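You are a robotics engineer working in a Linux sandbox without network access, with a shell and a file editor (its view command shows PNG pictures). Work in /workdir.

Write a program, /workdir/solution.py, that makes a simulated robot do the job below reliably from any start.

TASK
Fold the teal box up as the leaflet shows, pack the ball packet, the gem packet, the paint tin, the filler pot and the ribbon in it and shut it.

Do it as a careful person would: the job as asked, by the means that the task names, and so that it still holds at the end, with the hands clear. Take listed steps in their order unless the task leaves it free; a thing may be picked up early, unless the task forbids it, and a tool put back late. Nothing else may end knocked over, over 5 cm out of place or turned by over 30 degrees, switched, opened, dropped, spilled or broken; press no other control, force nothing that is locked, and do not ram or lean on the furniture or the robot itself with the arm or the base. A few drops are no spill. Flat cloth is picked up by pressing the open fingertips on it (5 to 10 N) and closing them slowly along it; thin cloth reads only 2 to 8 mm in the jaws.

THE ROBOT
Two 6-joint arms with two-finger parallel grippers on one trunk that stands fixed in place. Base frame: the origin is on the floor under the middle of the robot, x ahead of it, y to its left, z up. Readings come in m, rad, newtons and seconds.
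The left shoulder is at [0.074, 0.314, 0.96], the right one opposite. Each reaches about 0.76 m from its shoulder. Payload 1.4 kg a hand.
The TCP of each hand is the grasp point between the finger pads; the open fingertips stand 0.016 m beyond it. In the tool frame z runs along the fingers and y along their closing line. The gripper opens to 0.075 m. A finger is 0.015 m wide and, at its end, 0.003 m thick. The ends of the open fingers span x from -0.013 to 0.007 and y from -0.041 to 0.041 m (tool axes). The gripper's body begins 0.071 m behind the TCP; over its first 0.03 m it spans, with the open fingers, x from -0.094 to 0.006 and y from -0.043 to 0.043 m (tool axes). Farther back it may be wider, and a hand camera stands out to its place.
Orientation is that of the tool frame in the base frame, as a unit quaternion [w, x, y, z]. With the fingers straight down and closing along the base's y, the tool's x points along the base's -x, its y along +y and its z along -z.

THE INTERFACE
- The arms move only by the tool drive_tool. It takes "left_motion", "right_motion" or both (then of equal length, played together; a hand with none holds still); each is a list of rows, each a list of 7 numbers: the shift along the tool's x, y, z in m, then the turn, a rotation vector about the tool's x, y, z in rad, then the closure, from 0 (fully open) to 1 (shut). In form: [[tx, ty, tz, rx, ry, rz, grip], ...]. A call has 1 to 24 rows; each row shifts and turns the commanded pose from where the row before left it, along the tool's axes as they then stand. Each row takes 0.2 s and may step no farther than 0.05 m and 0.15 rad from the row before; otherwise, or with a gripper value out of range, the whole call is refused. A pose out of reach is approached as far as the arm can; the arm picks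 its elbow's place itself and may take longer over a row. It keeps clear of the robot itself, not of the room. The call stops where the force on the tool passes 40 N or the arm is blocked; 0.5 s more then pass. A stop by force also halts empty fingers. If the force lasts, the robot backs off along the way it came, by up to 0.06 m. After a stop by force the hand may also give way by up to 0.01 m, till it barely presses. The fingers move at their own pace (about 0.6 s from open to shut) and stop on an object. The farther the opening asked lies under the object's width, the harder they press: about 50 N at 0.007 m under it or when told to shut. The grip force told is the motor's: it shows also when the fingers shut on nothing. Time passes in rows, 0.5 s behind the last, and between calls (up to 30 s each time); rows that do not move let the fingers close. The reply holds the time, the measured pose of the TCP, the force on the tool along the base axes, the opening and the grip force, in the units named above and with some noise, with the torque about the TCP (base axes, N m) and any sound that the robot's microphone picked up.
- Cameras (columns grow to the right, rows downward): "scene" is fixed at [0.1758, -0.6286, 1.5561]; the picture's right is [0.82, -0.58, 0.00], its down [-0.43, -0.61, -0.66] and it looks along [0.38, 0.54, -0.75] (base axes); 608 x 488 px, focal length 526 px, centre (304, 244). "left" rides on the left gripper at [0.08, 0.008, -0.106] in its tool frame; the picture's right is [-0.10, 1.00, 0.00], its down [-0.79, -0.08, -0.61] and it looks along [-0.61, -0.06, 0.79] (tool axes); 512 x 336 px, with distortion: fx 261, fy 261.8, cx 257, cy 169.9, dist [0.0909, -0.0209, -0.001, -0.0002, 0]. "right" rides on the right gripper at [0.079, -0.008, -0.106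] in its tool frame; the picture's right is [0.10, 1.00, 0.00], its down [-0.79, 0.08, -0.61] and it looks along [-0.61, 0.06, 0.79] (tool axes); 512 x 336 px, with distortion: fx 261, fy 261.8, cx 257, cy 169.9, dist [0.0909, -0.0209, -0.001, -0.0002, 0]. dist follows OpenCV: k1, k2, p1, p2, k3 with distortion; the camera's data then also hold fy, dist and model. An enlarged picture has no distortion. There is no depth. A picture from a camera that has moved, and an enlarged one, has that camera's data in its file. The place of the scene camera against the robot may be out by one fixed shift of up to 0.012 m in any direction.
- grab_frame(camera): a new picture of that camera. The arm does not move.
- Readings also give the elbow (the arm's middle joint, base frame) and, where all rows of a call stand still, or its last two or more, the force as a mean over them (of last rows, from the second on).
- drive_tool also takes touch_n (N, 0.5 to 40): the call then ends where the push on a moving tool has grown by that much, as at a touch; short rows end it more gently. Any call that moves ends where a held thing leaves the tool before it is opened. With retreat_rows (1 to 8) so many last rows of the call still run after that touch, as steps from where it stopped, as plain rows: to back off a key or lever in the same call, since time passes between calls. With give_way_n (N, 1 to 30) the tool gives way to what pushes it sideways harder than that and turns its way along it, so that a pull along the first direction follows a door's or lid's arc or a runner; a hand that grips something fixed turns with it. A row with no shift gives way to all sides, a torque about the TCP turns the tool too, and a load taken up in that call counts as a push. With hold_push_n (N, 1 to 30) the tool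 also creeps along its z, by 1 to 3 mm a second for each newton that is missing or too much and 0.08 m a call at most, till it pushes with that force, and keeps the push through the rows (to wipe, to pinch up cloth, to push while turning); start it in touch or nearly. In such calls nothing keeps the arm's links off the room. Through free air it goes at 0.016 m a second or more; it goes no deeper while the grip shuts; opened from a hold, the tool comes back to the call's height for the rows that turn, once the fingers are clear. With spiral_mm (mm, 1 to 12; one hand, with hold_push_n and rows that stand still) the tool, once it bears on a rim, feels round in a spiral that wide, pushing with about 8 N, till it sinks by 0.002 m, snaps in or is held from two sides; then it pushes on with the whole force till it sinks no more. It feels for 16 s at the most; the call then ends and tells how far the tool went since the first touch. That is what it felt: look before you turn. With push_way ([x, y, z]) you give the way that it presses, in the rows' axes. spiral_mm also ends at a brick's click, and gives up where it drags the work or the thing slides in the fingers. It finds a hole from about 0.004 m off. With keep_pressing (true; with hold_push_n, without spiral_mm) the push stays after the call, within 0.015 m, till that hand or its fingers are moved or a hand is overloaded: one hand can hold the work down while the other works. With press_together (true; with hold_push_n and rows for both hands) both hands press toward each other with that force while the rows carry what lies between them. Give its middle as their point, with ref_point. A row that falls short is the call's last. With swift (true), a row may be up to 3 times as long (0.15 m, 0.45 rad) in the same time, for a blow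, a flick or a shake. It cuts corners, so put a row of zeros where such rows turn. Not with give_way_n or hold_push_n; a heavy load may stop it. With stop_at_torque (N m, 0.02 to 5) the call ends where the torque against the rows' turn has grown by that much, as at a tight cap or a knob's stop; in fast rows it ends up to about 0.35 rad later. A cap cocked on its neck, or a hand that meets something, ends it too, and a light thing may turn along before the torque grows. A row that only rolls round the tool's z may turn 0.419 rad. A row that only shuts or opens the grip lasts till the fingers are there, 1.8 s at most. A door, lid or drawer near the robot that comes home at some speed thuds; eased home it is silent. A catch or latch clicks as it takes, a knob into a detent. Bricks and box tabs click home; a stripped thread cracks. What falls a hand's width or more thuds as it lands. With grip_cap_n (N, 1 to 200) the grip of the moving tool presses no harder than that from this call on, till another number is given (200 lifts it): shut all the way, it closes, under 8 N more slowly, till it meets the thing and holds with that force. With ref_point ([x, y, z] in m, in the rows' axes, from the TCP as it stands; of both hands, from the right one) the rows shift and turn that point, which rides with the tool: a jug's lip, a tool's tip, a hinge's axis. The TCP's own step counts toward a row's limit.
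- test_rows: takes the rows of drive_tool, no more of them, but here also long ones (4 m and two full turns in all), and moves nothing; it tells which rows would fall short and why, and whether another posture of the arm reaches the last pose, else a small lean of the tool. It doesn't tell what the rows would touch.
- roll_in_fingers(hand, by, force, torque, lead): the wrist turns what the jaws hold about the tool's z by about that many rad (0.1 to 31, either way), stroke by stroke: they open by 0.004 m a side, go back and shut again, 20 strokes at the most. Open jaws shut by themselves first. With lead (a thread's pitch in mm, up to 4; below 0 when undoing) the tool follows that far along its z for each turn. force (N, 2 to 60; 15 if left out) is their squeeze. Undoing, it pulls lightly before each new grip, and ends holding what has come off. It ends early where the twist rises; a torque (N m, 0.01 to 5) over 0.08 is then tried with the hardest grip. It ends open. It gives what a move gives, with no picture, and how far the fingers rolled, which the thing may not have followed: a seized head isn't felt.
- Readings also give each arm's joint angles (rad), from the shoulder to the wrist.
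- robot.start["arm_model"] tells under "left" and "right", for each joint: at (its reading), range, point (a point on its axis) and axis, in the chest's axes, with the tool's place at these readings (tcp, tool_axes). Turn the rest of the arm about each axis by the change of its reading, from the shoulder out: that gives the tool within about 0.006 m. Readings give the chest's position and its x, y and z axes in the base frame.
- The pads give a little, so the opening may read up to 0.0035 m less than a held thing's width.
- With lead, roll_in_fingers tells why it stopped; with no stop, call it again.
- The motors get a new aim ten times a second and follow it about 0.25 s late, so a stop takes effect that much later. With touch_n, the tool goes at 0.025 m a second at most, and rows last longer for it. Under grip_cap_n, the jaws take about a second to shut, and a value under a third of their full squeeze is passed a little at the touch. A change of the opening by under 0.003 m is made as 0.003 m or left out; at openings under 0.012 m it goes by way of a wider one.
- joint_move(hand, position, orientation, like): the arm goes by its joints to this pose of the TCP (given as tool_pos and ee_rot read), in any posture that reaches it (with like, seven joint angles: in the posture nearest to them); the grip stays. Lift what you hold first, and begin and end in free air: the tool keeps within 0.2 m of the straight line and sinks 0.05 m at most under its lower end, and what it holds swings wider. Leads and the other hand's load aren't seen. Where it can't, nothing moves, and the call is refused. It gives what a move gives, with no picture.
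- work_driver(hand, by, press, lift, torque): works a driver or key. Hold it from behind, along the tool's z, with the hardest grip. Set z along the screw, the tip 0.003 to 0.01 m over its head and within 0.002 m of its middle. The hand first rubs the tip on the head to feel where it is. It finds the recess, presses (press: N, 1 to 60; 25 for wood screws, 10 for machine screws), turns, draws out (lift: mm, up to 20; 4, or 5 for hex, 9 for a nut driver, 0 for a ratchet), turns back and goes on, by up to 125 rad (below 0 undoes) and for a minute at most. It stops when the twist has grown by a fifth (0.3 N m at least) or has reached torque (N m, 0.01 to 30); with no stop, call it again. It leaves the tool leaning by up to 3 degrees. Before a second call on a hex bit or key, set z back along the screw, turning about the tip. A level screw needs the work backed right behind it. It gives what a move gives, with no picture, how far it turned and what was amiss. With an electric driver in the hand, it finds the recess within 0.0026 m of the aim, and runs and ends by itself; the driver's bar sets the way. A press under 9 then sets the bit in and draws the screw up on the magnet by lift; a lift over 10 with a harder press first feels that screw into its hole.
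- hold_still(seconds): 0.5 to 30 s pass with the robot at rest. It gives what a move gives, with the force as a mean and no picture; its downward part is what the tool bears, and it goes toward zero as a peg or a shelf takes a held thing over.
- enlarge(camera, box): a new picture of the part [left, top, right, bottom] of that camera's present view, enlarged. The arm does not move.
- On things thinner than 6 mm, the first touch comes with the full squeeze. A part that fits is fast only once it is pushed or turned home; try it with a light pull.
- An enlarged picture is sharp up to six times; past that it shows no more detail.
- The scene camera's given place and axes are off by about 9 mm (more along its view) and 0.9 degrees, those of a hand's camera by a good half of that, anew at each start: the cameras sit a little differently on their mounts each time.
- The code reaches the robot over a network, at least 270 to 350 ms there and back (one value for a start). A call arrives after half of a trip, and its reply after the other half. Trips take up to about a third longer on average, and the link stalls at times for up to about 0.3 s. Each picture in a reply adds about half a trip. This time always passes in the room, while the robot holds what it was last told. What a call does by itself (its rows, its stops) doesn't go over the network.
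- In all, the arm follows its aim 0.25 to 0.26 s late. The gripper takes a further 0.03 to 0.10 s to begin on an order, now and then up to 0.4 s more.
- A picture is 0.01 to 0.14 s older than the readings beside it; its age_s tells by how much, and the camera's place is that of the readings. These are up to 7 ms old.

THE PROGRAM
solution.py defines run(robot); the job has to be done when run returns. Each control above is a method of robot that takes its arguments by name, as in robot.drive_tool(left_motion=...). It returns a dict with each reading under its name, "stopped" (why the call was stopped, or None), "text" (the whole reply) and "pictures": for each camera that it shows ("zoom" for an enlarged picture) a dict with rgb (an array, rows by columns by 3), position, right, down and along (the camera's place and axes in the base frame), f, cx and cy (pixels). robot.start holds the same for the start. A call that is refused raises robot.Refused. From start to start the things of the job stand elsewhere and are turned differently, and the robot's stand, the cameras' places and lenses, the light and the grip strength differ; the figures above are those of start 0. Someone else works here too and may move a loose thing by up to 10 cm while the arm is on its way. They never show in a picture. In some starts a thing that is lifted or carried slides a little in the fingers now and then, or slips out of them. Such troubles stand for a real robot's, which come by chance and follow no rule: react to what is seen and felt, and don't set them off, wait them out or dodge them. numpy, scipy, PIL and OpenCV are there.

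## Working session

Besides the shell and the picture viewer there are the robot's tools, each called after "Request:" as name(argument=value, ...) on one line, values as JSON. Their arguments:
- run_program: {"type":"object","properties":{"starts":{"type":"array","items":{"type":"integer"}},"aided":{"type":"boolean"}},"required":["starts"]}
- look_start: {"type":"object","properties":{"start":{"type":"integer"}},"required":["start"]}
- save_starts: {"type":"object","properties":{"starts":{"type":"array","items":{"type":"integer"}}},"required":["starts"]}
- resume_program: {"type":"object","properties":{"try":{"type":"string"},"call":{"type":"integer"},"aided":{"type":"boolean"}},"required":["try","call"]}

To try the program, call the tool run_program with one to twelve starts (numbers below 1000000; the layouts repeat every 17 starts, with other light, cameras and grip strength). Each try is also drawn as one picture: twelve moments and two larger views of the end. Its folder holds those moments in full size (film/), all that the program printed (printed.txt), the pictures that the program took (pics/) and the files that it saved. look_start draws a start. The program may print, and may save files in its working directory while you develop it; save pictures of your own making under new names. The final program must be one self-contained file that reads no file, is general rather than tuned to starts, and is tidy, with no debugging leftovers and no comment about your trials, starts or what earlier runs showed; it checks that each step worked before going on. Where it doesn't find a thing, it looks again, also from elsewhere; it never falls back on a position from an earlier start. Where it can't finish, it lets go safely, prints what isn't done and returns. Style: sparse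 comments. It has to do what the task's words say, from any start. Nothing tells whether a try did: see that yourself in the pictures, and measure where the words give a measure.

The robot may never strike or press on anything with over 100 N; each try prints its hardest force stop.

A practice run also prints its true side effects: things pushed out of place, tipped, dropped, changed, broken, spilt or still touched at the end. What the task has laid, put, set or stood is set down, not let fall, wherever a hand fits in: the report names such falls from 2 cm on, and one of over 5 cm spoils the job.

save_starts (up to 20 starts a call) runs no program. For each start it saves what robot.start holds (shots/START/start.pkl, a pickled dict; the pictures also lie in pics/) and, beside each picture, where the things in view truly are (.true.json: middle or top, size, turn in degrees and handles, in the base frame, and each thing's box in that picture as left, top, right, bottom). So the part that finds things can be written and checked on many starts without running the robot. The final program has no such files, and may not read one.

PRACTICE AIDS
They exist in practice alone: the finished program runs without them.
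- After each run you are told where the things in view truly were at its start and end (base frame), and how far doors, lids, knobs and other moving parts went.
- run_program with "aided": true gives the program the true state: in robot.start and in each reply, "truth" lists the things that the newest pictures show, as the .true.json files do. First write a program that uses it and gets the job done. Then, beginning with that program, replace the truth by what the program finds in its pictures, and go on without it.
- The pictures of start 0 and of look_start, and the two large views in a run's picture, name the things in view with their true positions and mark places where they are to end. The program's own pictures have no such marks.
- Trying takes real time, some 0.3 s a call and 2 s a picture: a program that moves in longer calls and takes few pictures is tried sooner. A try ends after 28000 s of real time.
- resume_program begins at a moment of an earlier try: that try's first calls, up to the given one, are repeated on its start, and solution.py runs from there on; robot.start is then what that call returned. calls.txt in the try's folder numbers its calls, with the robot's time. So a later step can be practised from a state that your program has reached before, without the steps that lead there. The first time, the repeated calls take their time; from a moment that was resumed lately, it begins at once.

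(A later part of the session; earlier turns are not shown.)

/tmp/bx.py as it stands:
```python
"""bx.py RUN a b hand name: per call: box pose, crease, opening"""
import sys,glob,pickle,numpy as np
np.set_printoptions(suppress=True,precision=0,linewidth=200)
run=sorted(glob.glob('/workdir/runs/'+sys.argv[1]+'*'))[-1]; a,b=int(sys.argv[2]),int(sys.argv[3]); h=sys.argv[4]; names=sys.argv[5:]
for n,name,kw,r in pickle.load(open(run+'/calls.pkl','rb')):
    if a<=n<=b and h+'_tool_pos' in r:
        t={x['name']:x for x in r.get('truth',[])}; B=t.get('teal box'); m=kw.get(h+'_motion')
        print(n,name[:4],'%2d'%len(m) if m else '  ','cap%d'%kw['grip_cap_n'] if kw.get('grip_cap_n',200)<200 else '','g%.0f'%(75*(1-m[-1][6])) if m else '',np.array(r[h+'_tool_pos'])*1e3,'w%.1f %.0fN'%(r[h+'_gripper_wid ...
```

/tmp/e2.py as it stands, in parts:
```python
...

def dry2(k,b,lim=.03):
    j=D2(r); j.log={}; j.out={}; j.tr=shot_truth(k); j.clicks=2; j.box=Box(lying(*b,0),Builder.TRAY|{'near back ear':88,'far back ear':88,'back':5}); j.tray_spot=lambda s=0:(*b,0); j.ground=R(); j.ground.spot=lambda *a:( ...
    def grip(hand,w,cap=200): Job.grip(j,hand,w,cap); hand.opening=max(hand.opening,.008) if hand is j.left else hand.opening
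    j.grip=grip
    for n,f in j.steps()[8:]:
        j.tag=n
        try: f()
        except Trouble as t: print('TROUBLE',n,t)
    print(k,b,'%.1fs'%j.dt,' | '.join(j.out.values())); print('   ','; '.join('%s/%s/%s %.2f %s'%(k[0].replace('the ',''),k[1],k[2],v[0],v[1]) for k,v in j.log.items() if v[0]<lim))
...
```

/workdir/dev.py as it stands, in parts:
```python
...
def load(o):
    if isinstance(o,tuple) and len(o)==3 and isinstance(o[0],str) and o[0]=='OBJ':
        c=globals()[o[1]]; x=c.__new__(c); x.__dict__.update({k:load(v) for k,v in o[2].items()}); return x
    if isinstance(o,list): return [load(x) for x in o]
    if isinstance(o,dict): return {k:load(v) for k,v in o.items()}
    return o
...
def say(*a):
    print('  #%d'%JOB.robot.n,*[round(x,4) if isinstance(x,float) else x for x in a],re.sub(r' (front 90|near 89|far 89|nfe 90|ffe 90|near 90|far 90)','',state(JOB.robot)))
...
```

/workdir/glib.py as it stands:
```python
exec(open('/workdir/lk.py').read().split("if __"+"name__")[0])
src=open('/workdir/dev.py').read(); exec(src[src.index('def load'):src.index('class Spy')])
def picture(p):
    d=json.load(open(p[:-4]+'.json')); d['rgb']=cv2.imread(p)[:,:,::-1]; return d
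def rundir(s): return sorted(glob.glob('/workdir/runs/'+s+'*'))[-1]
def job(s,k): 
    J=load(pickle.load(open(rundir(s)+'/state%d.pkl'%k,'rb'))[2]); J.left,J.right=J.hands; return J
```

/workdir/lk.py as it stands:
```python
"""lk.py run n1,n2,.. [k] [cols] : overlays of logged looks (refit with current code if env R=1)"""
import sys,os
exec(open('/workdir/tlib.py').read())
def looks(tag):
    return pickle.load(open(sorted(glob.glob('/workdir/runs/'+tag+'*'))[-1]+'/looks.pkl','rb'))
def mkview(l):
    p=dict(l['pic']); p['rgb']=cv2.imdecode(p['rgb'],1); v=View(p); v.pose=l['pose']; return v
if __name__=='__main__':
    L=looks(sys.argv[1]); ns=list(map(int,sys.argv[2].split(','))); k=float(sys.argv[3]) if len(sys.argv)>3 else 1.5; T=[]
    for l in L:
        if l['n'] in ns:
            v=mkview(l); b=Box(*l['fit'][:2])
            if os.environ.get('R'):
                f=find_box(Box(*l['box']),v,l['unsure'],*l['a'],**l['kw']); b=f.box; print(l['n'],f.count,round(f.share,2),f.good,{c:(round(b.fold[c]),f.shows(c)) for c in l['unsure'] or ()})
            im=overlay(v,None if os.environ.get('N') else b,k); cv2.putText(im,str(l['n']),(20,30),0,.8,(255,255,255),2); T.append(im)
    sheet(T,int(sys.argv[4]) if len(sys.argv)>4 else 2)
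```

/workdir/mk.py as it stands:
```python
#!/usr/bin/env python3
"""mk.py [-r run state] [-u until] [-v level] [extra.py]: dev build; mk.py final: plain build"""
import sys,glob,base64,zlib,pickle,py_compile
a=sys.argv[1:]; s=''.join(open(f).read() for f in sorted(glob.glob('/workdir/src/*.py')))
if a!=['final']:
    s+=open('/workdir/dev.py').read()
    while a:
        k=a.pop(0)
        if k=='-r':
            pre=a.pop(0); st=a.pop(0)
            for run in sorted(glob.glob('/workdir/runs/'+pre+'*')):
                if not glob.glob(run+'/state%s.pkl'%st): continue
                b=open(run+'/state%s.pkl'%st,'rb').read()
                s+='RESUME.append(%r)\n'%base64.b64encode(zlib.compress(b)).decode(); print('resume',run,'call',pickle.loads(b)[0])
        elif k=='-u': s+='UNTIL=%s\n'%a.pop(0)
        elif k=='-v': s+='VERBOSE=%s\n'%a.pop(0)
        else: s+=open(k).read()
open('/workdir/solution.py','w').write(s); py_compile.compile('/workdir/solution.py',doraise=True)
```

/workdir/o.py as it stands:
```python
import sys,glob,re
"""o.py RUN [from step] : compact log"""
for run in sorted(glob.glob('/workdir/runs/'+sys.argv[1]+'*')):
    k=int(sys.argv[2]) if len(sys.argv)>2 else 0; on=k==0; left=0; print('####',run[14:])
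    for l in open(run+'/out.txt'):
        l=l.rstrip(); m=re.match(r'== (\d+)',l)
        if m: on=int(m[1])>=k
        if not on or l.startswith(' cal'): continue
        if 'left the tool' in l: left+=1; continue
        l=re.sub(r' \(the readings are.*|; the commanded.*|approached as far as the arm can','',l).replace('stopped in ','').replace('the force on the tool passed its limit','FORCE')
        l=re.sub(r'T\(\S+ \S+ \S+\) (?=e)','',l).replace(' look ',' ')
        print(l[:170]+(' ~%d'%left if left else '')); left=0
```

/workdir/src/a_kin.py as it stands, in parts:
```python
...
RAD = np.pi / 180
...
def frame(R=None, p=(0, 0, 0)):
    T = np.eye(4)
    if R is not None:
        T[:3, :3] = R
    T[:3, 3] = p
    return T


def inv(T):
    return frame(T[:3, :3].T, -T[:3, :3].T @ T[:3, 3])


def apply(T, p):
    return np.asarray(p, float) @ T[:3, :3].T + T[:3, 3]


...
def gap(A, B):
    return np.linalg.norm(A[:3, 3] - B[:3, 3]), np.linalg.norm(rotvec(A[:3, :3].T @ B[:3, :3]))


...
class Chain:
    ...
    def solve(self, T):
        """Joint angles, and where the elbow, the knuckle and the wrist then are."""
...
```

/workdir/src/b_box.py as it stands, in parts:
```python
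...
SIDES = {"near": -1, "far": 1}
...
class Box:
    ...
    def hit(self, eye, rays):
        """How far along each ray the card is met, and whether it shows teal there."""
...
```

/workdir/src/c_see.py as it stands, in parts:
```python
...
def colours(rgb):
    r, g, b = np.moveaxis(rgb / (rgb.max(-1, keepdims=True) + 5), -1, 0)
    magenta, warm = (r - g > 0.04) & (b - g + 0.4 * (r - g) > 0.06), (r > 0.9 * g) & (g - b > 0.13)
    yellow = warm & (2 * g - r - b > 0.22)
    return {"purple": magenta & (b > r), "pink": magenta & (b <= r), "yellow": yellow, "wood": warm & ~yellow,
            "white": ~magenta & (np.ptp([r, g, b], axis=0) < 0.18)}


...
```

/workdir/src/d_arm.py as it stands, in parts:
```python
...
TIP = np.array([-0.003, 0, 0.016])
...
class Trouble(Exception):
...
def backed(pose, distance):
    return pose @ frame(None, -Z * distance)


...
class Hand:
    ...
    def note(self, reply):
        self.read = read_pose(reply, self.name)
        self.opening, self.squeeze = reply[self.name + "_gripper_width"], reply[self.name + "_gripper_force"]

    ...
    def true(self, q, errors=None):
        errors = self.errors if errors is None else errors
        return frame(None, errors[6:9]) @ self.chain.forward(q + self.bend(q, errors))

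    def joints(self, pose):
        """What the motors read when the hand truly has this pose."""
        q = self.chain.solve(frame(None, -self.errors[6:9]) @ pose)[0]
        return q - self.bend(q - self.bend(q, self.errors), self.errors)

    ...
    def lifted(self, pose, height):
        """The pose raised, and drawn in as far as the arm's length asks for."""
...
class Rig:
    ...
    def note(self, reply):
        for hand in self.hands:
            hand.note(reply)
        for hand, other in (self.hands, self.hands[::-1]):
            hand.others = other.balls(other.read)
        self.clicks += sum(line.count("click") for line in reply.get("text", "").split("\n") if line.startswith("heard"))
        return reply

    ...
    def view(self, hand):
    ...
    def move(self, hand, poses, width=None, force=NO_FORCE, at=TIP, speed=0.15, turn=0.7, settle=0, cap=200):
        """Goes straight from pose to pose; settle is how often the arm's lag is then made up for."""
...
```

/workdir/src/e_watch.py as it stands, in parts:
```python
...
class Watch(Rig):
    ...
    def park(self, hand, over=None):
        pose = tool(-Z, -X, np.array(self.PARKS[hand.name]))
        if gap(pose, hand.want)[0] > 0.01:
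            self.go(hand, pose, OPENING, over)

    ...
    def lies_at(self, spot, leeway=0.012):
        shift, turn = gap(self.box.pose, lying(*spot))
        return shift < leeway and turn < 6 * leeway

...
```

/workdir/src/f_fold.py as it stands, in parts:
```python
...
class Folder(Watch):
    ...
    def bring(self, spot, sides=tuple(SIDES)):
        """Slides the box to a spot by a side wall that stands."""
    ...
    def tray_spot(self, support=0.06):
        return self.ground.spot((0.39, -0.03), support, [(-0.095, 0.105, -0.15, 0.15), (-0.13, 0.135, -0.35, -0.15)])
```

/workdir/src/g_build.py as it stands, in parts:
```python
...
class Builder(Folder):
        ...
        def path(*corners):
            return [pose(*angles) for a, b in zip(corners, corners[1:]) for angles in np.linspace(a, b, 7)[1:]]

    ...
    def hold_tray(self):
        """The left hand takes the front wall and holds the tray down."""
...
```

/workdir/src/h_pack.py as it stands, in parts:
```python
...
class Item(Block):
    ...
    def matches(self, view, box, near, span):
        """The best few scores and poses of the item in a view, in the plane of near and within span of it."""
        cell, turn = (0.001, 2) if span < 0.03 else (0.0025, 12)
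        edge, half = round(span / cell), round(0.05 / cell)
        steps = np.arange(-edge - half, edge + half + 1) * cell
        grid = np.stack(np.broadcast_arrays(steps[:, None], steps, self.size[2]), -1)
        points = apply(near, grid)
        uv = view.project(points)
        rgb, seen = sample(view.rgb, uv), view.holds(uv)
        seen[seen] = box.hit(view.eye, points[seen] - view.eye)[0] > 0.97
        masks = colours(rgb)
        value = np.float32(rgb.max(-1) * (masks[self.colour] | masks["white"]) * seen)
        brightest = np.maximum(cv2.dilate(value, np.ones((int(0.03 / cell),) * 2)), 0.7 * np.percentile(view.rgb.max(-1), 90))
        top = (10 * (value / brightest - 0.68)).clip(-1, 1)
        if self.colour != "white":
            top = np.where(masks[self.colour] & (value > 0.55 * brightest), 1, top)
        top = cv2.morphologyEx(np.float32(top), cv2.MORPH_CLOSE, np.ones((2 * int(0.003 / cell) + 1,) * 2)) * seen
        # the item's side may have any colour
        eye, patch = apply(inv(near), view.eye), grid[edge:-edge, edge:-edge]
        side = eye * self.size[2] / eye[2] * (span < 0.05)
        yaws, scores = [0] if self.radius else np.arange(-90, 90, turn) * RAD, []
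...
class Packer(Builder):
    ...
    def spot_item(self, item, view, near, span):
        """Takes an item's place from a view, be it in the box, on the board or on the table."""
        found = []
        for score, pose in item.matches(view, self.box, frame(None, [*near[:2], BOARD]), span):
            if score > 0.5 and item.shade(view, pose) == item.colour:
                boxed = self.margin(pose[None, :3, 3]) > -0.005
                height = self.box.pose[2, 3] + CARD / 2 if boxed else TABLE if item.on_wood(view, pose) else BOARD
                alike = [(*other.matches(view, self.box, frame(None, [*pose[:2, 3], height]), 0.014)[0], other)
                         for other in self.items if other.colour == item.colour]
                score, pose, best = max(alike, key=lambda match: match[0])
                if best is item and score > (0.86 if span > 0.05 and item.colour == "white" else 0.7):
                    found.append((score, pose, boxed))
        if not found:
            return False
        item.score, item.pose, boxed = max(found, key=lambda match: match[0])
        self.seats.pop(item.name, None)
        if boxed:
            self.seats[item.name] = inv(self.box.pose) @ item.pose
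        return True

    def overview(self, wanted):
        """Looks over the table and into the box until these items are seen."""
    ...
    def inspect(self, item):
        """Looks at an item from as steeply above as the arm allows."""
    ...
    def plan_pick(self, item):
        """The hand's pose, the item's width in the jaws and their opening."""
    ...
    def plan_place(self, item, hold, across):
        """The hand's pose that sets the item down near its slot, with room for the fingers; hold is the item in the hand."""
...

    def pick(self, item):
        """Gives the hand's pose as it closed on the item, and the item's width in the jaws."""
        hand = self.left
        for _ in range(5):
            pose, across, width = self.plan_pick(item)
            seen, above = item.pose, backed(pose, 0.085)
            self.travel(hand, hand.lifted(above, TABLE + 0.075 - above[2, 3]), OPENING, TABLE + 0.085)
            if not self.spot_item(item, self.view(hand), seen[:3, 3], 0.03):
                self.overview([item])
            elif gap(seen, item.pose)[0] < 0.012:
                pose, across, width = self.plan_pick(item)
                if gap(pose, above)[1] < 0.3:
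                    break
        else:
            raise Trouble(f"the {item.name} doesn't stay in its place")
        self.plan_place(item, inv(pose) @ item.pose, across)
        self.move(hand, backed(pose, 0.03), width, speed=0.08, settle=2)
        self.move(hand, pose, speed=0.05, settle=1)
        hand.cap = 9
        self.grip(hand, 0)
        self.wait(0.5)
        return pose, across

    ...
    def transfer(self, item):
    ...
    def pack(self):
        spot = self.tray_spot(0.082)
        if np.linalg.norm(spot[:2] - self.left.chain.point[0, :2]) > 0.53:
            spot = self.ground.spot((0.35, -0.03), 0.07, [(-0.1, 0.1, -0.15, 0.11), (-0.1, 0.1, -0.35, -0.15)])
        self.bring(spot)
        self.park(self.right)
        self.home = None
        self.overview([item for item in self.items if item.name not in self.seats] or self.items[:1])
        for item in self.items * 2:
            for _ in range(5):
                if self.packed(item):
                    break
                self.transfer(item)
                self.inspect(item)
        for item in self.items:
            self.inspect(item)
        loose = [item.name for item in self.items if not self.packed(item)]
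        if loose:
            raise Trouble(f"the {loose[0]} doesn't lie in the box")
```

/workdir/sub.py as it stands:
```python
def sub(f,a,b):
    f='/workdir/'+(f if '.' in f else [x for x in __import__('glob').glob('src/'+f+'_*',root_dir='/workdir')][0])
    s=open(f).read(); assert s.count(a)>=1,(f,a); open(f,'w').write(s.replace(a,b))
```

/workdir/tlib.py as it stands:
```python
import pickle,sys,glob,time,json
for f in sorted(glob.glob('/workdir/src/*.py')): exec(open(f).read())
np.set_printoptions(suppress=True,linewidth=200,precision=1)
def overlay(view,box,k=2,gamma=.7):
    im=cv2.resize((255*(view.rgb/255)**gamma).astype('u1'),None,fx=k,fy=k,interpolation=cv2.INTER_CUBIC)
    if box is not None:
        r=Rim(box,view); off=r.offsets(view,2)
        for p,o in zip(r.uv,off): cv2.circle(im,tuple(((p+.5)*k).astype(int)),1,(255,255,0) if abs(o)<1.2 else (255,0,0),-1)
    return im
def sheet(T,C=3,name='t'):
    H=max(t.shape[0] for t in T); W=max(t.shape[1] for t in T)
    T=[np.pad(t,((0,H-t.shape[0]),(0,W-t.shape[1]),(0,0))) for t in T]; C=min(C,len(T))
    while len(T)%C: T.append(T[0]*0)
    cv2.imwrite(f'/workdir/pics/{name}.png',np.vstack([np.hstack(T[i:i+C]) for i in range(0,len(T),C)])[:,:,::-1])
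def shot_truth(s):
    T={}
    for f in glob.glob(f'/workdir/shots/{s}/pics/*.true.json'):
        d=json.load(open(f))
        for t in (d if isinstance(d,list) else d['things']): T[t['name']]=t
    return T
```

```bash
cd /workdir && python3 - <<'E'
from sub import sub
sub('c','''"white": ~magenta & (np.ptp([r, g, b], axis=0) < 0.18)}''','''"white": ~magenta & (np.ptp([r, g, b], axis=0) < np.where(r > b, 0.24, 0.18))}''')
sub('h','''        seen[seen] = box.hit(view.eye, points[seen] - view.eye)[0] > 0.97
        masks = colours(rgb)
        value = np.float32(rgb.max(-1) * (masks[self.colour] | masks["white"]) * seen)
''','''        card = np.zeros(seen.shape)
        card[seen] = box.hit(view.eye, points[seen] - view.eye)[0]
        seen, masks = card > 0.97, colours(rgb)
        pale = masks["white"] | masks["wood"] & np.isfinite(card)
        value = np.float32(rgb.max(-1) * (masks[self.colour] | pale) * seen)
''')
sub('h','''            if score > 0.5 and item.shade''','''            if score > 0.45 and item.shade''')
sub('h','''                if best is item and score > (0.86 if span > 0.05 and item.colour == "white" else 0.7):''','''                if best is item and score > (0.64 if boxed else 0.86 if span > 0.05 and item.colour == "white" else 0.7):''')
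sub('h','''    def pick(self, item):
        """Gives the hand's pose as it closed on the item, and the item's width in the jaws."""
        hand = self.left
        for _ in range(5):
''','''    def approach(self, item, pose, width):
        """Brings the fingers close to the item, and tells whether it still lies there."""
        self.move(self.left, backed(pose, 0.036), width, speed=0.08, settle=2)
        score, found = item.matches(self.view(self.left), self.box, frame(None, item.pose[:3, 3]), 0.014)[0]
        say('close', item.name, float(score), (found[:2, 3] - item.pose[:2, 3]) * 1e3)
        return score > 0.6 and gap(found, item.pose)[0] < 0.008

    def pick(self, item):
        """Gives the hand's pose as it closed on the item, and the item's width in the jaws."""
        hand, doubted = self.left, False
        for _ in range(7):
''')
sub('h','''            if not self.spot_item(item, self.view(hand), seen[:3, 3], 0.03):
                self.overview([item])
            elif gap(seen, item.pose)[0] < 0.012:
                pose, across, width = self.plan_pick(item)
                if gap(pose, above)[1] < 0.3:
                    break
        else:
            raise Trouble(f"the {item.name} doesn't stay in its place")
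        self.plan_place(item, inv(pose) @ item.pose, across)
        self.move(hand, backed(pose, 0.03), width, speed=0.08, settle=2)
''','''            if not self.spot_item(item, self.view(hand), seen[:3, 3], 0.03):
                self.overview([item])
            elif gap(seen, item.pose)[0] < 0.012:
                pose, across, width = self.plan_pick(item)
                if gap(pose, above)[1] < 0.3:
                    self.plan_place(item, inv(pose) @ item.pose, across)
                    if self.approach(item, pose, width) or doubted:
                        break
                    self.move(hand, hand.lifted(hand.want, 0.045), speed=0.08)
                    doubted = True
        else:
            raise Trouble(f"the {item.name} doesn't stay in its place")
''')
E
python3 o.py 079_start27 9 | tail -22 | cut -c1-170; python3 /tmp/bx.py 079_start27 768 778 left "back wall" | cut -c1-200
```

```text
  #772 ribbon 0.84 seat [ 25. -22.] true in box (26 -22 11) yaw 10 tilt 0
== 10 shutting the lid #772 t=1604
Trouble with shutting the lid: the box has been moved
  #802 steady [-43.5  78.6  51.6] T(0.390 -0.038 1) top 80 inner 99 nbe 86 fbe 87
 #815 r n94 0.80 e(-8 -2 0.7 z-0.9) back 24/? lid -0/-0 flap 62/62
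  #815 prop T(0.391 -0.038 1) top 80 inner 99 flap 62 nw 92
  #823 lag 0.0012 T(0.391 -0.038 1) top 80 inner 99 lid 60 flap 62 nw 92
  #826 tuck (66, 0, 66, 34) T(0.391 -0.038 1) top 80 inner 99 lid 63 flap 71 nw 92 fw 92
  #829 tuck (67, -4, 83, 28) T(0.391 -0.038 1) top 80 inner 99 lid 68 flap 81 nw 92 fw 92
  #832 tuck (69, -7, 100, 25) T(0.391 -0.038 1) top 80 inner 99 lid 71 flap 100 nw 92 fw 92
  #835 tuck (71, -9, 114, 25) T(0.391 -0.038 1) top 80 inner 99 lid 72 flap 108 nw 92 fw 92
  #838 tuck (74, -10, 117, 24) T(0.390 -0.038 1) top 80 inner 99 lid 74 flap 108 nw 92 fw 92
  #841 tuck (78, -10, 117, 24) T(0.390 -0.039 1) top 80 inner 99 lid 78 flap 112 nw 91 fw 91
  #844 tuck (82, -10, 116, 20) T(0.390 -0.039 1) top 80 inner 99 lid 81 flap 112 nw 91 fw 91
  #847 tuck (84, -10, 113, 18) T(0.390 -0.039 1) top 80 inner 99 lid 82 flap 110 nw 91 fw 91
  #850 lag -0.002 T(0.390 -0.039 1) top 80 inner 99 lid 88 flap 91 nw 91
  #852 lag -0.002 T(0.390 -0.039 1) top 80 inner 99 lid 90 flap 89 nw 91
  #854 lag 0.0005 T(0.390 -0.039 1) top 80 inner 99 lid 92 flap 88 nw 91
  #856 lag 0.0016 T(0.390 -0.039 1) top 80 inner 99 lid 93 flap 87 nw 91
 #865 r n177 0.84 UNSHOWN e(-2 -2 0.7 z-0.2) back 88/88 lid 92/94 flap 54/86 nbe 86/90
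 #865 r n177 0.84 e(-1 -1 0.7 z-0.5) lid 92/94 nbe 86/90
== end #867 t=1813 T(0.390 -0.039 1) back 88 nbe 90 fbe 90
770 driv  6  g75 [409. -72. 874.] w74.8 0N [ 0.  1. -0.] (array([388., -29., 741.]), -2, 0) [0.5] 
773 driv 24  g75 [404.  30. 828.] w74.6 0N [ 5. -4.  1.] (array([387., -25., 741.]), 0, 0) [None] 
774 driv 18  g13 [341. 100. 847.] w13.1 0N [ 1. -1. -0.] (array([351.,  15., 741.]), 23, 0) [None] 
776 driv 24  g75 [346. 426. 930.] w75.0 0N [-3. -2. -2.] (array([351.,  15., 741.]), 23, 0) [None] 
777 driv  6  g75 [294. 487. 971.] w75.0 0N [ 2.  0. -1.] (array([351.,  15., 741.]), 23, 0) [None] 
778 driv      [294. 488. 971.] w75.0 0N [0. 0. 0.] (array([351.,  15., 741.]), 23, 0) [2.2] 
```

```bash
cd /workdir && python3 - <<'E'
from sub import sub
sub('d','''            steps += [(q, hand.width) for q in np.linspace(a, b, count + 1)[1:]]
''','''            path = np.linspace(a, b, count + 1)[1:]
            if len(way) > 2 and a is way[1]:
                path[:-1] = np.reshape([hand.above(q, over - 0.012) for q in path[:-1]], (-1, 6))
            steps += [(q, hand.width) for q in path]
''')
sub('d','''    def balls(self, pose):
''','''    def above(self, q, height):
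        """The joint angles changed so that neither fingertip hangs under this height."""
        pose = self.true(q)
        lack = height - apply(pose, TIP)[2] + abs(pose[2, 1]) * self.width / 2
        return self.joints(self.lifted(pose, lack)) if lack > 0 else q

    def balls(self, pose):
''')
E
python3 o.py 079_start48 8 | sed -n 1,45p | cut -c1-210
```

```text
#### 079_start48
== 8 the wings and the flap #392 t=804
 #404 r n53 0.84 BAD e(3 1 0.0 z0.6)
 #435 r n186 0.91 UNSHOWN e(-2 -3 0.5 z0.2) back 1/? fw -4/6
 #437 r n158 0.99 UNSHOWN e(-2 -3 0.5 z0.4) back -0/0 fw -2/?
 #439 r n211 0.89 UNSHOWN e(-2 -3 0.5 z-0.4) back 0/? fw 4/?
 #441 r n169 0.91 e(-3 -3 0.4 z1.2) back 1/0 fw 4/?
 #460 r n123 0.92 e(-1 -6 0.6 z1.2) fw 6/7
 #477 r n129 0.94 e(0 -6 -0.2 z1.1) fw 23/23
A pinch is broken off: the card isn't in the fingers
 #495 r n82 0.69 e(1 6 0.4 z0.3) fw 40/40
 #516 r n103 0.81 e(-1 2 0.3 z0.9) fw 79/79 ~1
 #533 r n181 0.97 e(-1 -5 0.2 z0.2) fw 92/93
  ! #536 right hand out of reach, : row 2 (row 2: the arm would meet the robot's body; short by 0.024 m and 0.035 rad)
Trouble with the wings and the flap: the arm would meet the robot's body
 #547 l n76 0.86 UNSHOWN e(1 -4 0.2 z-0.3) nw 11/?
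 #549 l n190 0.96 e(2 -6 0.1 z0.8) nw 2/1
  ! #565 right hand out of reach, : row 4 (row 4: the arm would meet the robot's body; short by 0.003 m and 0.017 rad)
  ! #566 right hand out of reach, : row 1 (row 1: the arm would meet the robot's body; short by 0.023 m and 0.087 rad)
A pinch is broken off: the arm would meet the robot's body
 #572 r n118 0.97 e(1 -4 0.7 z-0.5) nw 0/1
  ! #579 right hand out of reach, : row 6 (row 6: the arm would meet the robot's body; short by 0.003 m and 0.017 rad)
  ! #580 right hand out of reach, : row 1 (row 1: the arm would meet the robot's body; short by 0.028 m and 0.122 rad)
A pinch is broken off: the arm would meet the robot's body
 #586 r n108 0.96 e(0 -4 0.8 z0.1) nw -0/1
  ! #593 right hand out of reach, : row 5 (row 5: the arm would meet the robot's body; short by 0.003 m and 0.017 rad)
  ! #594 right hand out of reach, : row 1 (row 1: the arm would meet the robot's body; short by 0.026 m and 0.105 rad)
A pinch is broken off: the arm would meet the robot's body
 #600 r n100 0.92 e(2 -4 0.5 z-0.4) nw -1/1
  ! #601 right hand out of reach, : row 1 (row 1: the arm would meet the robot's body; short by 0.022 m and 0.017 rad)
Trouble with the wings and the flap: the arm would meet the robot's body
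 #611 l n76 0.87 UNSHOWN e(1 -4 0.0 z-0.1) nw 11/?
 #613 l n192 0.95 e(2 -6 -0.1 z1.0) nw 2/1
  ! #625 right hand out of reach, : row 2 (row 2: the arm would meet the robot's body; short by 0.017 m and 0.017 rad)
Trouble with the wings and the flap: the arm would meet the robot's body
 #635 l n78 0.88 UNSHOWN e(1 -3 -0.5 z-0.3) nw 11/?
 #637 l n195 0.96 e(1 -5 -0.6 z1.3) nw 3/1
  ! #649 right hand out of reach, : row 2 (row 2: the arm would meet the robot's body; short by 0.023 m and 0.035 rad)
Trouble with the wings and the flap: the arm would meet the robot's body
 #659 r n59 0.88 UNSHOWN e(4 2 0.6 z0.6) nw 11/?
 #661 r n125 0.92 UNSHOWN e(-0 -5 0.8 z-0.0) nw 2/1
 #663 r n206 0.84 e(-1 -5 0.6 z1.2) nw 3/1 far 92/89
 #706 r n110 0.98 e(1 -4 0.9 z0.1) nw 18/20
 #724 r n97 0.95 e(2 -2 0.6 z-0.4) nw 80/80
 #743 r n102 0.99 e(1 -5 0.5 z-0.4) nw 91/91
```

```bash
cd /workdir && cat > /tmp/kb.py <<'E'
exec(open('/workdir/glib.py').read())
tag=sys.argv[1]; J=job(tag,8); calls=pickle.load(open(rundir(tag)+'/calls.pkl','rb')); print(J.tray_spot(.082),J.box.spot)
h=J.right
for n,name,kw,r in calls:
    if n in map(int,sys.argv[2].split(',')) and 'right_tool_pos' in r:
        J.note(r); T=h.read; q=h.chain.solve(T)[0]; B=h.balls(T)
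        plate=np.hypot(np.maximum(B[:,0]-.175,0),np.maximum(np.abs(B[:,2]-.858)-.038,0))-B[:,3]
        other=(np.linalg.norm(B[:,None,:3]-h.others[:,:3],axis=2)-h.others[:,3]).min(1)-B[:,3]
        print(n,(T[:3,3]*1e3).round(),'z',(T[:3,2]*100).round(),'x',(T[:3,0]*100).round(),'q',(q/RAD).round(),'plate %.0f@%d other %.0f@%d'%(plate.min()*1e3,plate.argmin(),other.min()*1e3,other.argmin()),'L',(J.left.read[:3,3]*1e3).round(),(J.left.read[:3,2]*100).round(),(J.left.read[:3,0]*100).round())
E
python3 /tmp/kb.py 079_start48 535,536,563,564,565,566,578,579,580,601,625,649,690,691,692,693,694,695,696,697,698,699,700; python3 /tmp/bx.py 079_start48 672 690 right "right lid wing"| cut -c1-150
```

```text
(np.float64(0.36), np.float64(-0.09499999999999989), 0.0) (np.float64(0.35782827862911193), np.float64(-0.11178906185621436), np.float64(0.019985197274691145))
536 [ 227. -323.  813.] z [   2.   -2. -100.] x [  -9. -100.    2.] q [  8.  -9. 155.  33.  92. -77.] plate 1@3 other 194@6 L [342. -12. 791.] [   2.   -3. -100.] [-100.   -2.   -2.]
563 [ 229. -323.  762.] z [   5.   -3. -100.] x [  -8. -100.    2.] q [  9.   5. 160.  12.  92. -77.] plate 1@3 other 196@6 L [343. -10. 791.] [   2.   -3. -100.] [-100.   -0.   -2.]
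564 [ 228. -324.  758.] z [   5.   -3. -100.] x [  -8. -100.    3.] q [  9.   7. 161.  10.  92. -76.] plate 0@3 other 198@6 L [343. -10. 791.] [   2.   -3. -100.] [-100.   -0.   -2.]
565 [ 227. -322.  757.] z [   3.   -3. -100.] x [  -8. -100.    2.] q [  9.   7. 160.  11.  92. -76.] plate 1@3 other 197@6 L [343. -10. 791.] [   2.   -3. -100.] [-100.   -0.   -2.]
566 [ 227. -322.  757.] z [   3.   -3. -100.] x [  -8. -100.    2.] q [  9.   7. 160.  11.  92. -76.] plate 1@3 other 197@6 L [343. -10. 791.] [   2.   -3. -100.] [-100.   -0.   -2.]
578 [ 231. -323.  758.] z [   3.   -3. -100.] x [  -8. -100.    3.] q [  8.   8. 159.  12.  92. -77.] plate 4@3 other 196@6 L [343. -10. 791.] [   2.   -3. -100.] [-100.   -0.   -2.]
579 [ 230. -321.  757.] z [   3.   -2. -100.] x [  -8. -100.    2.] q [  9.   8. 159.  12.  91. -77.] plate 4@3 other 195@6 L [343. -10. 791.] [   2.   -3. -100.] [-100.   -0.   -2.]
580 [ 230. -321.  757.] z [   3.   -2. -100.] x [  -8. -100.    2.] q [  9.   8. 159.  12.  91. -77.] plate 4@3 other 195@6 L [343. -10. 791.] [   2.   -3. -100.] [-100.   -0.   -2.]
601 [ 216. -318.  827.] z [  -6.    3. -100.] x [  -7. -100.   -3.] q [  7. -10. 151.  42.  88. -79.] plate 6@3 other 199@6 L [343. -10. 791.] [   2.   -3. -100.] [-100.   -0.   -2.]
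625 [ 229. -319.  807.] z [   2.   -2. -100.] x [ -10. -100.    2.] q [  9.  -7. 155.  31.  91. -75.] plate 3@3 other 194@6 L [344.  -8. 792.] [   2.   -4. -100.] [-100.    1.   -2.]
649 [ 226. -317.  814.] z [   2.   -2. -100.] x [ -10. -100.    2.] q [ 10.  -9. 154.  34.  91. -74.] plate 1@3 other 195@6 L [345.  -5. 792.] [   2.   -3. -100.] [-100.    1.   -2.]
690 [ 256. -334.  791.] z [   5.   -2. -100.] x [  -2. -100.    2.] q [  4.   1. 153.  23.  91. -85.] plate 27@3 other 193@6 L [344. -15. 793.] [   2.   -4. -100.] [-100.   -6.   -2.]
691 [ 254. -334.  788.] z [   5.   -2. -100.] x [  -2. -100.    2.] q [  4.   1. 154.  22.  92. -85.] plate 25@3 other 193@6 L [344. -15. 793.] [   2.   -4. -100.] [-100.   -6.   -2.]
692 [ 251. -335.  763.] z [   4.   -2. -100.] x [  -2. -100.    2.] q [  4.   8. 156.  13.  92. -85.] plate 23@3 other 197@6 L [344. -15. 793.] [   2.   -4. -100.] [-100.   -6.   -2.]
693 [ 250. -334.  762.] z [   4.   -2. -100.] x [  -2. -100.    2.] q [  4.   9. 156.  13.  92. -85.] plate 23@3 other 196@6 L [344. -15. 793.] [   2.   -4. -100.] [-100.   -6.   -2.]
694 [ 252. -333.  762.] z [   4.   -2. -100.] x [  -2. -100.    2.] q [  4.   9. 156.  13.  92. -84.] plate 23@3 other 196@6 L [344. -15. 793.] [   2.   -4. -100.] [-100.   -6.   -2.]
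695 [ 255. -334.  758.] z [   5.   -2. -100.] x [  -2. -100.    2.] q [  4.  10. 156.  11.  92. -84.] plate 25@3 other 196@6 L [344. -15. 793.] [   2.   -4. -100.] [-100.   -6.   -2.]
696 [ 254. -331.  757.] z [   4.   -1. -100.] x [  -1. -100.    1.] q [  4.  10. 156.  12.  91. -85.] plate 25@3 other 195@6 L [344. -15. 793.] [   2.   -4. -100.] [-100.   -6.   -2.]
697 [ 253. -332.  756.] z [   4.   -1. -100.] x [  -1. -100.    1.] q [  4.  11. 156.  12.  91. -85.] plate 25@3 other 195@6 L [344. -15. 793.] [   2.   -4. -100.] [-100.   -6.   -2.]
698 [ 253. -331.  756.] z [   4.   -1. -100.] x [  -1. -100.    1.] q [  4.  11. 156.  12.  91. -85.] plate 25@3 other 194@6 L [344. -16. 793.] [   2.   -4. -100.] [-100.   -6.   -2.]
699 [ 270. -332.  770.] z [-60.  -3. -80.] x [   0. -100.    4.] q [  3.  42. 113.  62.  90. -86.] plate 83@0 other 173@9 L [344. -15. 793.] [   2.   -4. -100.] [-100.   -6.   -2.]
700 [ 270. -332.  770.] z [-60.  -3. -80.] x [   0. -100.    4.] q [  3.  42. 113.  62.  90. -86.] plate 83@0 other 173@9 L [344. -15. 793.] [   2.   -4. -100.] [-100.   -6.   -2.]
672 driv  1  g0 [277. -95. 788.] w1.9 60N [-3.  1.  7.] (array([359., -92., 742.]), 0, 0) [None] 
673 driv  3  g30 [276. -94. 788.] w30.0 0N [ 0. -1.  1.] (array([359., -92., 741.]), 0, 0) [None] 
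674 driv  2  g30 [ 272. -103.  824.] w30.0 0N [ 0.  2. -2.] (array([359., -92., 741.]), 0, 0) [None] 
676 driv 24  g75 [ 330. -417.  952.] w74.5 0N [-2.  1. -2.] (array([359., -92., 741.]), 0, 0) [0.6] 
677 driv  6  g75 [ 287. -481.  976.] w74.5 0N [ 4. -2.  1.] (array([359., -92., 741.]), 0, 0) [0.6] 
678 driv      [ 287. -481.  976.] w74.5 0N [-0. -1. -1.] (array([359., -92., 741.]), 0, 0) [0.6] 
679 driv      [ 287. -481.  976.] w74.5 0N [ 1. -0.  0.] (array([359., -92., 741.]), 0, 0) [None] 
681 driv      [ 287. -481.  976.] w74.5 0N [-0. -0.  0.] (array([359., -92., 741.]), 0, 0) [None] 
682 driv      [ 287. -481.  976.] w74.5 0N [-0. -0. -1.] (array([359., -92., 741.]), 0, 0) [None] 
683 driv      [ 287. -481.  976.] w74.5 0N [ 0.  0. -0.] (array([359., -92., 741.]), 0, 0) [None] 
684 driv      [ 287. -481.  976.] w74.5 0N [ 0.  0. -0.] (array([359., -92., 741.]), 0, 0) [None] 
685 driv      [ 287. -481.  977.] w74.5 0N [ 1.  0. -1.] (array([358., -90., 742.]), 0, 0) [None] 
686 driv      [ 287. -481.  977.] w74.5 0N [-0. -0. -0.] (array([358., -90., 742.]), 0, 0) [None] 
687 driv 24  g75 [ 251. -340.  856.] w74.5 0N [-0. -1. -1.] (array([358., -90., 741.]), 0, 0) [0.6] 
688 driv  2  g75 [ 247. -335.  842.] w74.5 0N [-0. -1.  2.] (array([358., -90., 741.]), 0, 0) [0.6] 
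690 driv  2  g55 [ 256. -334.  791.] w55.6 0N [ 0. -1.  2.] (array([358., -90., 741.]), 0, 0) [0.6] 
```

```bash
cd /workdir && python3 - <<'E'
from sub import sub
sub('f','''    def bring(self, spot, sides=tuple(SIDES)):
        """Slides the box to a spot by a side wall that stands."""
        self.home = None
        for _ in range(4):
            if self.lies_at(spot):
''','''    def bring(self, spot, sides=tuple(SIDES), leeway=0.012):
        """Slides the box to a spot by a side wall that stands."""
        self.home = None
        for more in (0, 0.003, 0.006, 0.009):
            if self.lies_at(spot, leeway + more):
''')
sub('e','def lies_at(self, spot, leeway=0.012):','def lies_at(self, spot, leeway):')
sub('g','''        self.bring(self.tray_spot(0.082))
        self.park(self.right)
        self.hold_tray()
        for wing in ("far wing", "near wing"):''','''        self.bring(self.tray_spot(0.082), leeway=0.007)
        self.park(self.right)
        self.hold_tray()
        for wing in ("near wing", "far wing"):''')
E
python3 o.py 079_start46 3 | sed -n 1,50p | cut -c1-190
```

```text
#### 079_start46
== 3 the ears #203 t=416
  #209 pinned [-53.6 180.5   3.9] T(0.416 -0.168 -1) near 82 far 82
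  ! #220 row 1 (left hand): FORCE at 40 N
Trouble with the ears: row 1 (left hand): FORCE at 40 N
 #230 l n139 0.99 UNSHOWN e(-7 -2 -0.3 z-0.4) far 83/? fbe 79/?
 #233 l n188 0.97 UNSHOWN e(-7 -5 -0.1 z-1.4) far 79/80 fbe 93/88
 #234 s n159 0.94 UNSHOWN e(-12 -2 -0.3 z4.2) far 82/80 fbe 114/88
 #236 l n187 0.95 UNSHOWN e(-7 -5 -0.2 z-0.7) far 79/80 fbe 93/88
 #237 s n155 0.93 UNSHOWN e(-12 -2 -0.2 z4.8) far 82/80 fbe 107/88
Trouble with the ears: the box can't be made out
 #242 r n104 0.96 UNSHOWN e(-9 -1 -0.2 z0.4) far 81/80 fbe 0/88
 #244 r n141 0.94 e(-10 -1 -0.5 z-0.8) far 81/80 fbe 91/88
  #263 pinned [-52.1 180.3   4.1] T(0.406 -0.171 0) near 82 fbe 88
 #277 r n232 0.89 e(-10 0 -0.8 z0.4) near 81/82 nbe 87/88
 #291 r n120 0.92 e(-11 1 -0.8 z2.3) far 81/82 ffe 78/76
  #301 pinned [ 58.  180.1   1.5] T(0.409 -0.170 1) near 82 nbe 88 ffe 76 fbe 88
 #314 r n185 0.95 e(-11 -1 -0.8 z1.9) near 81/79 nfe 78/77
== 4 the front wall #316 t=698
 #344 r n137 0.97 UNSHOWN e(-9 -2 0.1 z-0.1) front 49/48 top 10/?
 #347 r n97 0.82 UNSHOWN e(-8 -1 0.9 z-0.1) front 50/48 top 6/9
 #349 r n127 0.84 UNSHOWN e(-9 -1 0.2 z-0.6) front 52/48 top -1/9
 #351 r n114 0.88 e(-10 -1 0.3 z1.4) front 47/48 top 12/9
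== 5 the wall's top #351 t=774
  #361 top 20 60 -0.0008 T(0.410 -0.172 0) front 30 top 77 inner -4 near 82 nfe 77 far 77 ffe 76 fbe 88
 #367 r n107 0.94 e(-10 -1 0.3 z-0.1) front 40/40 top 54/54
== 6 the inner wall #367 t=810
  #383 roll [50, 45, 58, 56] [-0.5  2.8 -0.8] T(0.404 -0.021 0 tilt1) front 65 top 66 near 88 nfe 87 nbe 88 ffe 82 fbe 88
  #384 roll [65, 42, 52, 56] [-3.1 -1.3 -2. ] T(0.404 -0.021 0 tilt1) front 75 top 70 near 88 nfe 88 nbe 88 far 76 ffe 88
  #385 roll [80, 41, 46, 55] [-2.7 -0.2 -4.3] T(0.404 -0.023 0 tilt1) front 84 top 68 near 88 nfe 89 nbe 88 far 76 ffe 101
  #386 roll [89, 41, 40, 55] [-2.3 -0.6 -5.4] T(0.404 -0.026 0 tilt1) top 67 near 88 nbe 88 far 78 ffe 111
  #387 roll [89, 42, 28, 56] [-1.8 -1.2 -0.5] T(0.405 -0.028 -1) top 70 inner 4 nbe 88 far 80 ffe 112
  #388 roll [89, 42, 18, 56] [-1.4 -1.2  2.8] T(0.405 -0.028 -1) top 76 inner 6 nbe 88 far 84 ffe 114
  #389 roll [89, 38, 14, 55] [-0.9 -1.7  0.6] T(0.405 -0.029 -1) top 85 inner 8 nbe 88 ffe 112
  #390 roll [89, 30, 12, 50] [-0.6 -2.2  6.7] T(0.405 -0.030 -1 tilt1) top 89 inner 10 nbe 88 far 92 ffe 109
  #391 roll [89, 25, 8, 44] [-0.6 -3.5 12.2] T(0.405 -0.030 -1 tilt1) top 79 inner 27 nbe 88 far 92 ffe 107
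  #393 down 7 0.748 T(0.403 -0.029 0) top 96 inner 50 nbe 88
  ! #411 heard: click, click ~5
  #411 closed 0.0089 28.6 T(0.412 -0.027 0 tilt1) top 80 inner 100 nbe 88
  #412 dragged 13 26 T(0.407 -0.030 0) top 80 inner 100 nbe 88
  #415 lock_tabs T(0.407 -0.030 0) top 80 inner 99 nbe 88 fbe 87
== 7 the back wall #423 t=904
 #441 r n97 0.98 UNSHOWN e(-7 -1 -0.5 z1.0) front 86/90 back 45/30
 #444 r n177 0.92 e(-10 -2 -0.8 z-0.3) back 28/30
== 8 the wings and the flap #444 t=948
 #486 r n172 0.85 UNSHOWN e(-9 -0 -0.6 z0.1) back 0/? fw 4/7
 #488 r n203 0.85 UNSHOWN e(-10 1 -0.7 z-0.5) back 1/? fw 5/?
 #490 r n163 0.87 e(-11 -2 -0.8 z1.1) back 1/? fw 5/?
 #511 r n106 0.94 e(-9 -2 0.1 z0.8) fw 23/24
 #530 r n148 0.95 e(-9 -2 -0.3 z0.3) fw 86/87
```

```bash
cd /workdir && python3 o.py 079_start56 7 | cut -c1-190 | head; python3 o.py 079_start53 1 | cut -c1-160 | head -30;  python3 o.py 079_start53 6 | cut -c1-160 | grep -v " roll " | head -30
```

```text
#### 079_start56
== 7 the back wall #425 t=911
 #442 r n54 0.86 UNSHOWN e(17 -1 -0.3 z-0.0) top 80/88 inner 99/92 back 6/30
  ! #443 right hand out of reach, : row 6 (row 6: joint 4 at its end (1 is at the shoulder); short by 0.012 m and 0.017 rad)
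Trouble with the back wall: joint 4 at its end (1 is at the shoulder)
 #450 r n48 0.86 UNSHOWN e(18 -2 -0.5 z0.0) top 80/88 inner 99/92 back 18/30
 #453 r n279 0.97 e(15 -2 -0.6 z-0.3) top 80/88 back 28/30
 #469 r n64 1.00 UNSHOWN e(17 -1 0.1 z0.2) top 80/88 inner 99/92 back 18/33
 #472 r n199 0.93 e(11 -3 -0.1 z2.9) top 80/88 back 32/33 near 84/90
== 8 the wings and the flap #472 t=1020
#### 079_start53
== 1 the side walls #36 t=81
 #53 r n97 0.98 e(-17 -2 -0.6 z1.7) near 18/18
A pinch is broken off: the card isn't in the fingers
 #71 r n63 0.76 UNSHOWN e(-13 -2 -0.6 z-0.2) near 32/37
 #73 r n110 0.92 e(-17 -6 -0.7 z0.4) near 36/37
 #94 r n95 0.95 e(-17 -4 -0.2 z1.0) near 71/70
 #129 r n105 0.73 UNSHOWN e(-18 -0 -0.5 z2.5) far 2/19
 #131 r n185 0.96 e(-18 -2 -0.5 z1.6) far 16/19
A pinch is broken off: the card isn't in the fingers
 #151 r n73 0.74 e(-16 -0 -1.0 z0.9) far 38/39
Trouble with the side walls: the box has been moved
 #188 r n55 0.63 BAD e(-16 3 -0.8 z0.3) far 74/75
 #190 r n106 0.93 BAD e(-18 -0 -0.5 z1.1) far 74/75
 #192 r n153 0.99 e(-19 -4 -0.6 z1.0) far 74/75
 #214 r n76 0.84 e(-16 -1 -0.6 z3.1) far 80/81
== 2 gauging the left arm #214 t=439
== 3 the ears #237 t=499
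  #243 pinned [-53.5 178.8   4.2] T(0.416 -0.177 0) near 69 far 81
 #256 r n117 0.92 e(-20 -4 -1.2 z2.5) far 81/81 fbe 90/88
 #270 r n165 0.85 e(-18 -3 -1.0 z1.0) near 70/70 nbe 88/88
 #284 r n98 0.89 e(-20 0 -0.4 z3.8) far 79/81 ffe 78/77
  #294 pinned [ 57.1 179.1   1.2] T(0.417 -0.178 0) near 70 nbe 88 ffe 77 fbe 88
 #307 r n147 0.88 e(-19 -3 -0.6 z3.3) near 70/68 nfe 78/77
== 4 the front wall #309 t=687
 #337 r n122 0.95 UNSHOWN e(-15 -3 -0.4 z-1.1) front 44/43 top 13/? far 80/76
 #340 r n119 0.87 UNSHOWN e(-18 -3 -0.2 z1.2) front 44/43 top 11/9
 #342 r n125 0.87 UNSHOWN e(-18 -4 -0.3 z2.0) front 41/43 top 10/9
 #344 r n164 0.86 UNSHOWN e(-18 -5 -0.6 z1.9) front 44/43 top 3/9 far 80/76
 #347 r n197 0.87 e(-18 -4 -0.7 z1.4) front 42/43 top 12/9
#### 079_start53
== 6 the inner wall #363 t=812
  #389 down 7 0.7813 T(0.406 -0.064 0) top 65 inner 49 nbe 87 far 92 ffe 107
  #390 down 14 0.78 T(0.406 -0.064 0) top 63 inner 54 nbe 87 far 92 ffe 106
  ! #391 row 2 (left hand): FORCE at 40 N
Trouble with the inner wall: row 2 (left hand): FORCE at 40 N
 #400 r n160 0.92 UNSHOWN e(-21 -4 -0.0 z-1.8) front 50/?
 #400 r n159 0.93 UNSHOWN e(-21 -4 0.1 z-2.7) front 55/? top 77/?
 #403 r n128 0.70 UNSHOWN e(-15 -7 -0.4 z-0.3) front 42/52 top 80/59 inner 99/32 nfe 92/77 far 89/81 ffe 90/80 fbe 91/87
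 #403 r n147 0.52 BAD e(-10 -7 -0.9 z-1.1) front 42/52 top 101/59 inner -0/32 near 89/70 ffe 77/80
 #405 r n102 0.77 UNSHOWN e(-14 -5 -0.7 z4.0) front 32/52 top 80/59 inner 99/32 nfe 89/77 far 84/81 ffe 89/80
 #405 r n86 0.45 BAD e(-15 -5 -1.2 z1.3) front 32/52 top 96/59 inner -0/32 near 89/70 ffe 77/80
 #407 r n199 0.71 e(-17 -7 -0.2 z1.1) front 49/52 top 80/59 inner 99/32 nfe 89/77 far 89/81 ffe 90/80
 #407 r n163 0.56 BAD e(-17 -7 -0.1 z1.1) front 49/52 top 82/59 inner -0/32 near 89/70 far 77/81 ffe 77/80
 #411 r n115 0.90 e(-13 -6 -0.2 z0.8) front 49/52 inner 39/32 nfe 89/77 far 88/81
  #434 down 7 0.7457 T(0.407 -0.060 0) front 89 top 91 inner 62 nbe 87
  #452 closed 0.009 24.1 T(0.422 -0.063 -1 tilt2) top 79 inner 102 nbe 87 ~5
  #453 dragged 13 26 T(0.416 -0.066 -1) top 79 inner 101 near 88 nbe 87
  #457 closed 0.009 35.6 T(0.417 -0.066 -1 tilt1) top 79 inner 101 near 88 nbe 87
  #458 dragged 18 32 T(0.416 -0.066 -1) top 79 inner 101 near 88 nbe 87
  #462 closed 0.0094 10.2 T(0.417 -0.066 -1 tilt1) top 79 inner 101 near 88 nbe 87
  ! #463 heard: click, click
  #463 dragged 10 26 T(0.415 -0.066 -1) top 81 inner 100 near 88 nbe 87
  #466 lock_tabs T(0.416 -0.066 -1) top 80 inner 99 near 88 nbe 87 fbe 87
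== 7 the back wall #474 t=1048
 #492 r n60 0.71 BAD e(-15 0 -0.1 z-0.0) front 86/90 back 42/30
 #495 r n190 0.89 e(-19 -5 -0.6 z-0.6) back 28/30
== 8 the wings and the flap #495 t=1096
 #524 r n156 0.75 UNSHOWN e(-18 -3 -0.2 z0.9) back 1/? fw -9/5
 #526 r n161 0.94 UNSHOWN e(-19 -3 -0.5 z0.7) back 0/? fw 7/?
```

```bash
cd /workdir && ./mk.py && timeout 500 python3 /tmp/e2.py "((7,(.39,-.03)),)" 2>&1 | tail -12 | cut -c1-200; timeout 300 python3 /tmp/e.py 2>&1 | tail -8 | cut -c1-200
```

```text
Traceback (most recent call last):
  File "/tmp/e2.py", line 33, in <module>
    for k,b in eval(sys.argv[1]): dry2(k,b)
                                  ~~~~^^^^^
  File "/tmp/e2.py", line 29, in dry2
    try: f()
         ~^^
  File "<string>", line 298, in wings
  File "<string>", line 26, in crease
  File "<string>", line 164, in crease
AttributeError: 'R' object has no attribute 'edge'
(0.41, -0.17, 0) (0.4, -0.03, 0) far front ear/r/ear 0.03 J6+; far front ear/r/seize 0.03 J6+
(0.4, -0.17, 0) (0.44, -0.03, 0) back wall/r/take_side 0.01 J4+
(0.38, -0.17, 0) (0.385, -0.03, 0) 
(0.41, -0.3, 0) (0.4, -0.19, 0) inner wall/l/lock_tabs -0.29 J3-; inner wall/l/park 0.03 J3-; back wall/r/back 0.02 J6-
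(0.41, -0.24, 0) (0.4, -0.12, 0) 
```

```bash
cd /workdir && export OMP_NUM_THREADS=1 OPENBLAS_NUM_THREADS=1; time python3 /tmp/reg.py 3 0.04
```

```text
ball packet 149 miss 0 scores [0.78, 0.86, 0.98] far off []
    
filler pot 204 miss 2 scores [0.92, 0.95, 0.99] far off []
    79_17#713(455) 79_48#912b(266)
gem packet 164 miss 7 scores [0.78, 0.79, 0.9] far off []
    74_19#634b(226) 74_20#648b(217) 74_25#666b(234) 74_33#682b(226) 75_20#684b(215) 75_30#714b(231) 79_32#784b(227)
paint tin 132 miss 1 scores [0.71, 0.81, 0.96] far off []
    75_21#553(435)
ribbon 196 miss 1 scores [0.73, 0.8, 0.96] far off []
    75_34#756(387)
real	2m52.370s
user	4m23.296s
sys	0m2.435s
```

```bash
cd /workdir && grep -n "ground" /tmp/e.py /tmp/e2.py | cut -c1-220; sed -i 's/J.ground=R()/J.ground=R(); J.ground.edge=.2/' /tmp/e.py /tmp/e2.py; timeout 500 python3 /tmp/e2.py "((7,(.39,-.03)),)" 2>&1 | tail -12 | cut -c1-200
```

```text
/tmp/e2.py:24:    j=D2(r); j.log={}; j.out={}; j.tr=shot_truth(k); j.clicks=2; j.box=Box(lying(*b,0),Builder.TRAY|{'near back ear':88,'far back ear':88,'back':5}); j.tray_spot=lambda s=0:(*b,0); j.ground=R(); j.ground.sp
Traceback (most recent call last):
  File "/tmp/e2.py", line 33, in <module>
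    for k,b in eval(sys.argv[1]): dry2(k,b)
                                  ~~~~^^^^^
  File "/tmp/e2.py", line 29, in dry2
    try: f()
         ~^^
  File "<string>", line 298, in wings
  File "<string>", line 26, in crease
  File "<string>", line 164, in crease
AttributeError: 'R' object has no attribute 'edge'
```

```bash
cd /workdir && sed -i 's/j.ground=R();/j.ground=R(); j.ground.edge=.2;/' /tmp/e2.py; timeout 550 python3 /tmp/e2.py "((7,(.39,-.03)),)" 2>&1 | tail -12 | cut -c1-200
```

```text
  File "/tmp/e2.py", line 33, in <module>
    for k,b in eval(sys.argv[1]): dry2(k,b)
                                  ~~~~^^^^^
  File "/tmp/e2.py", line 29, in dry2
    try: f()
         ~^^
  File "<string>", line 326, in pack
  File "<string>", line 277, in transfer
  File "<string>", line 250, in pick
  File "<string>", line 233, in approach
  File "<string>", line 42, in matches
AttributeError: 'NoneType' object has no attribute 'project'
```

```bash
cd /workdir && python3 - <<'E'
from sub import sub
sub('h','''                self.transfer(item)
                self.inspect(item)
''','''                self.transfer(item)
                self.inspect(item)
            else:
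                raise Trouble(f"the {item.name} doesn't get into the box")
''')
s=open('/tmp/e2.py').read()
s=s.replace("def dry2(","D2.approach=lambda s,item,pose,width:(s.move(s.left,backed(pose,.036),width),True)[1]\ndef dry2(",1); open('/tmp/e2.py','w').write(s)
E
./mk.py; timeout 550 python3 /tmp/e2.py "((7,(.39,-.03)),)" 2>&1 | tail -12 | cut -c1-200
```

```text
TROUBLE shutting the lid the lid doesn't stay shut
7 (0.39, -0.03) 0.9s bal 250/18>180/17 [38 26] w40 c7 | gem 250/18>180/17 [-42  -4] w34 c11 | pai 160/18>90/17 [-30  41] w45 c5 | fil 175/18>90/24 [-23 -51] w48 c8 | rib 175/18>59/10 [ 26 -23] w44 c5
    shutting lid/l/steady 0.01 J4+
```

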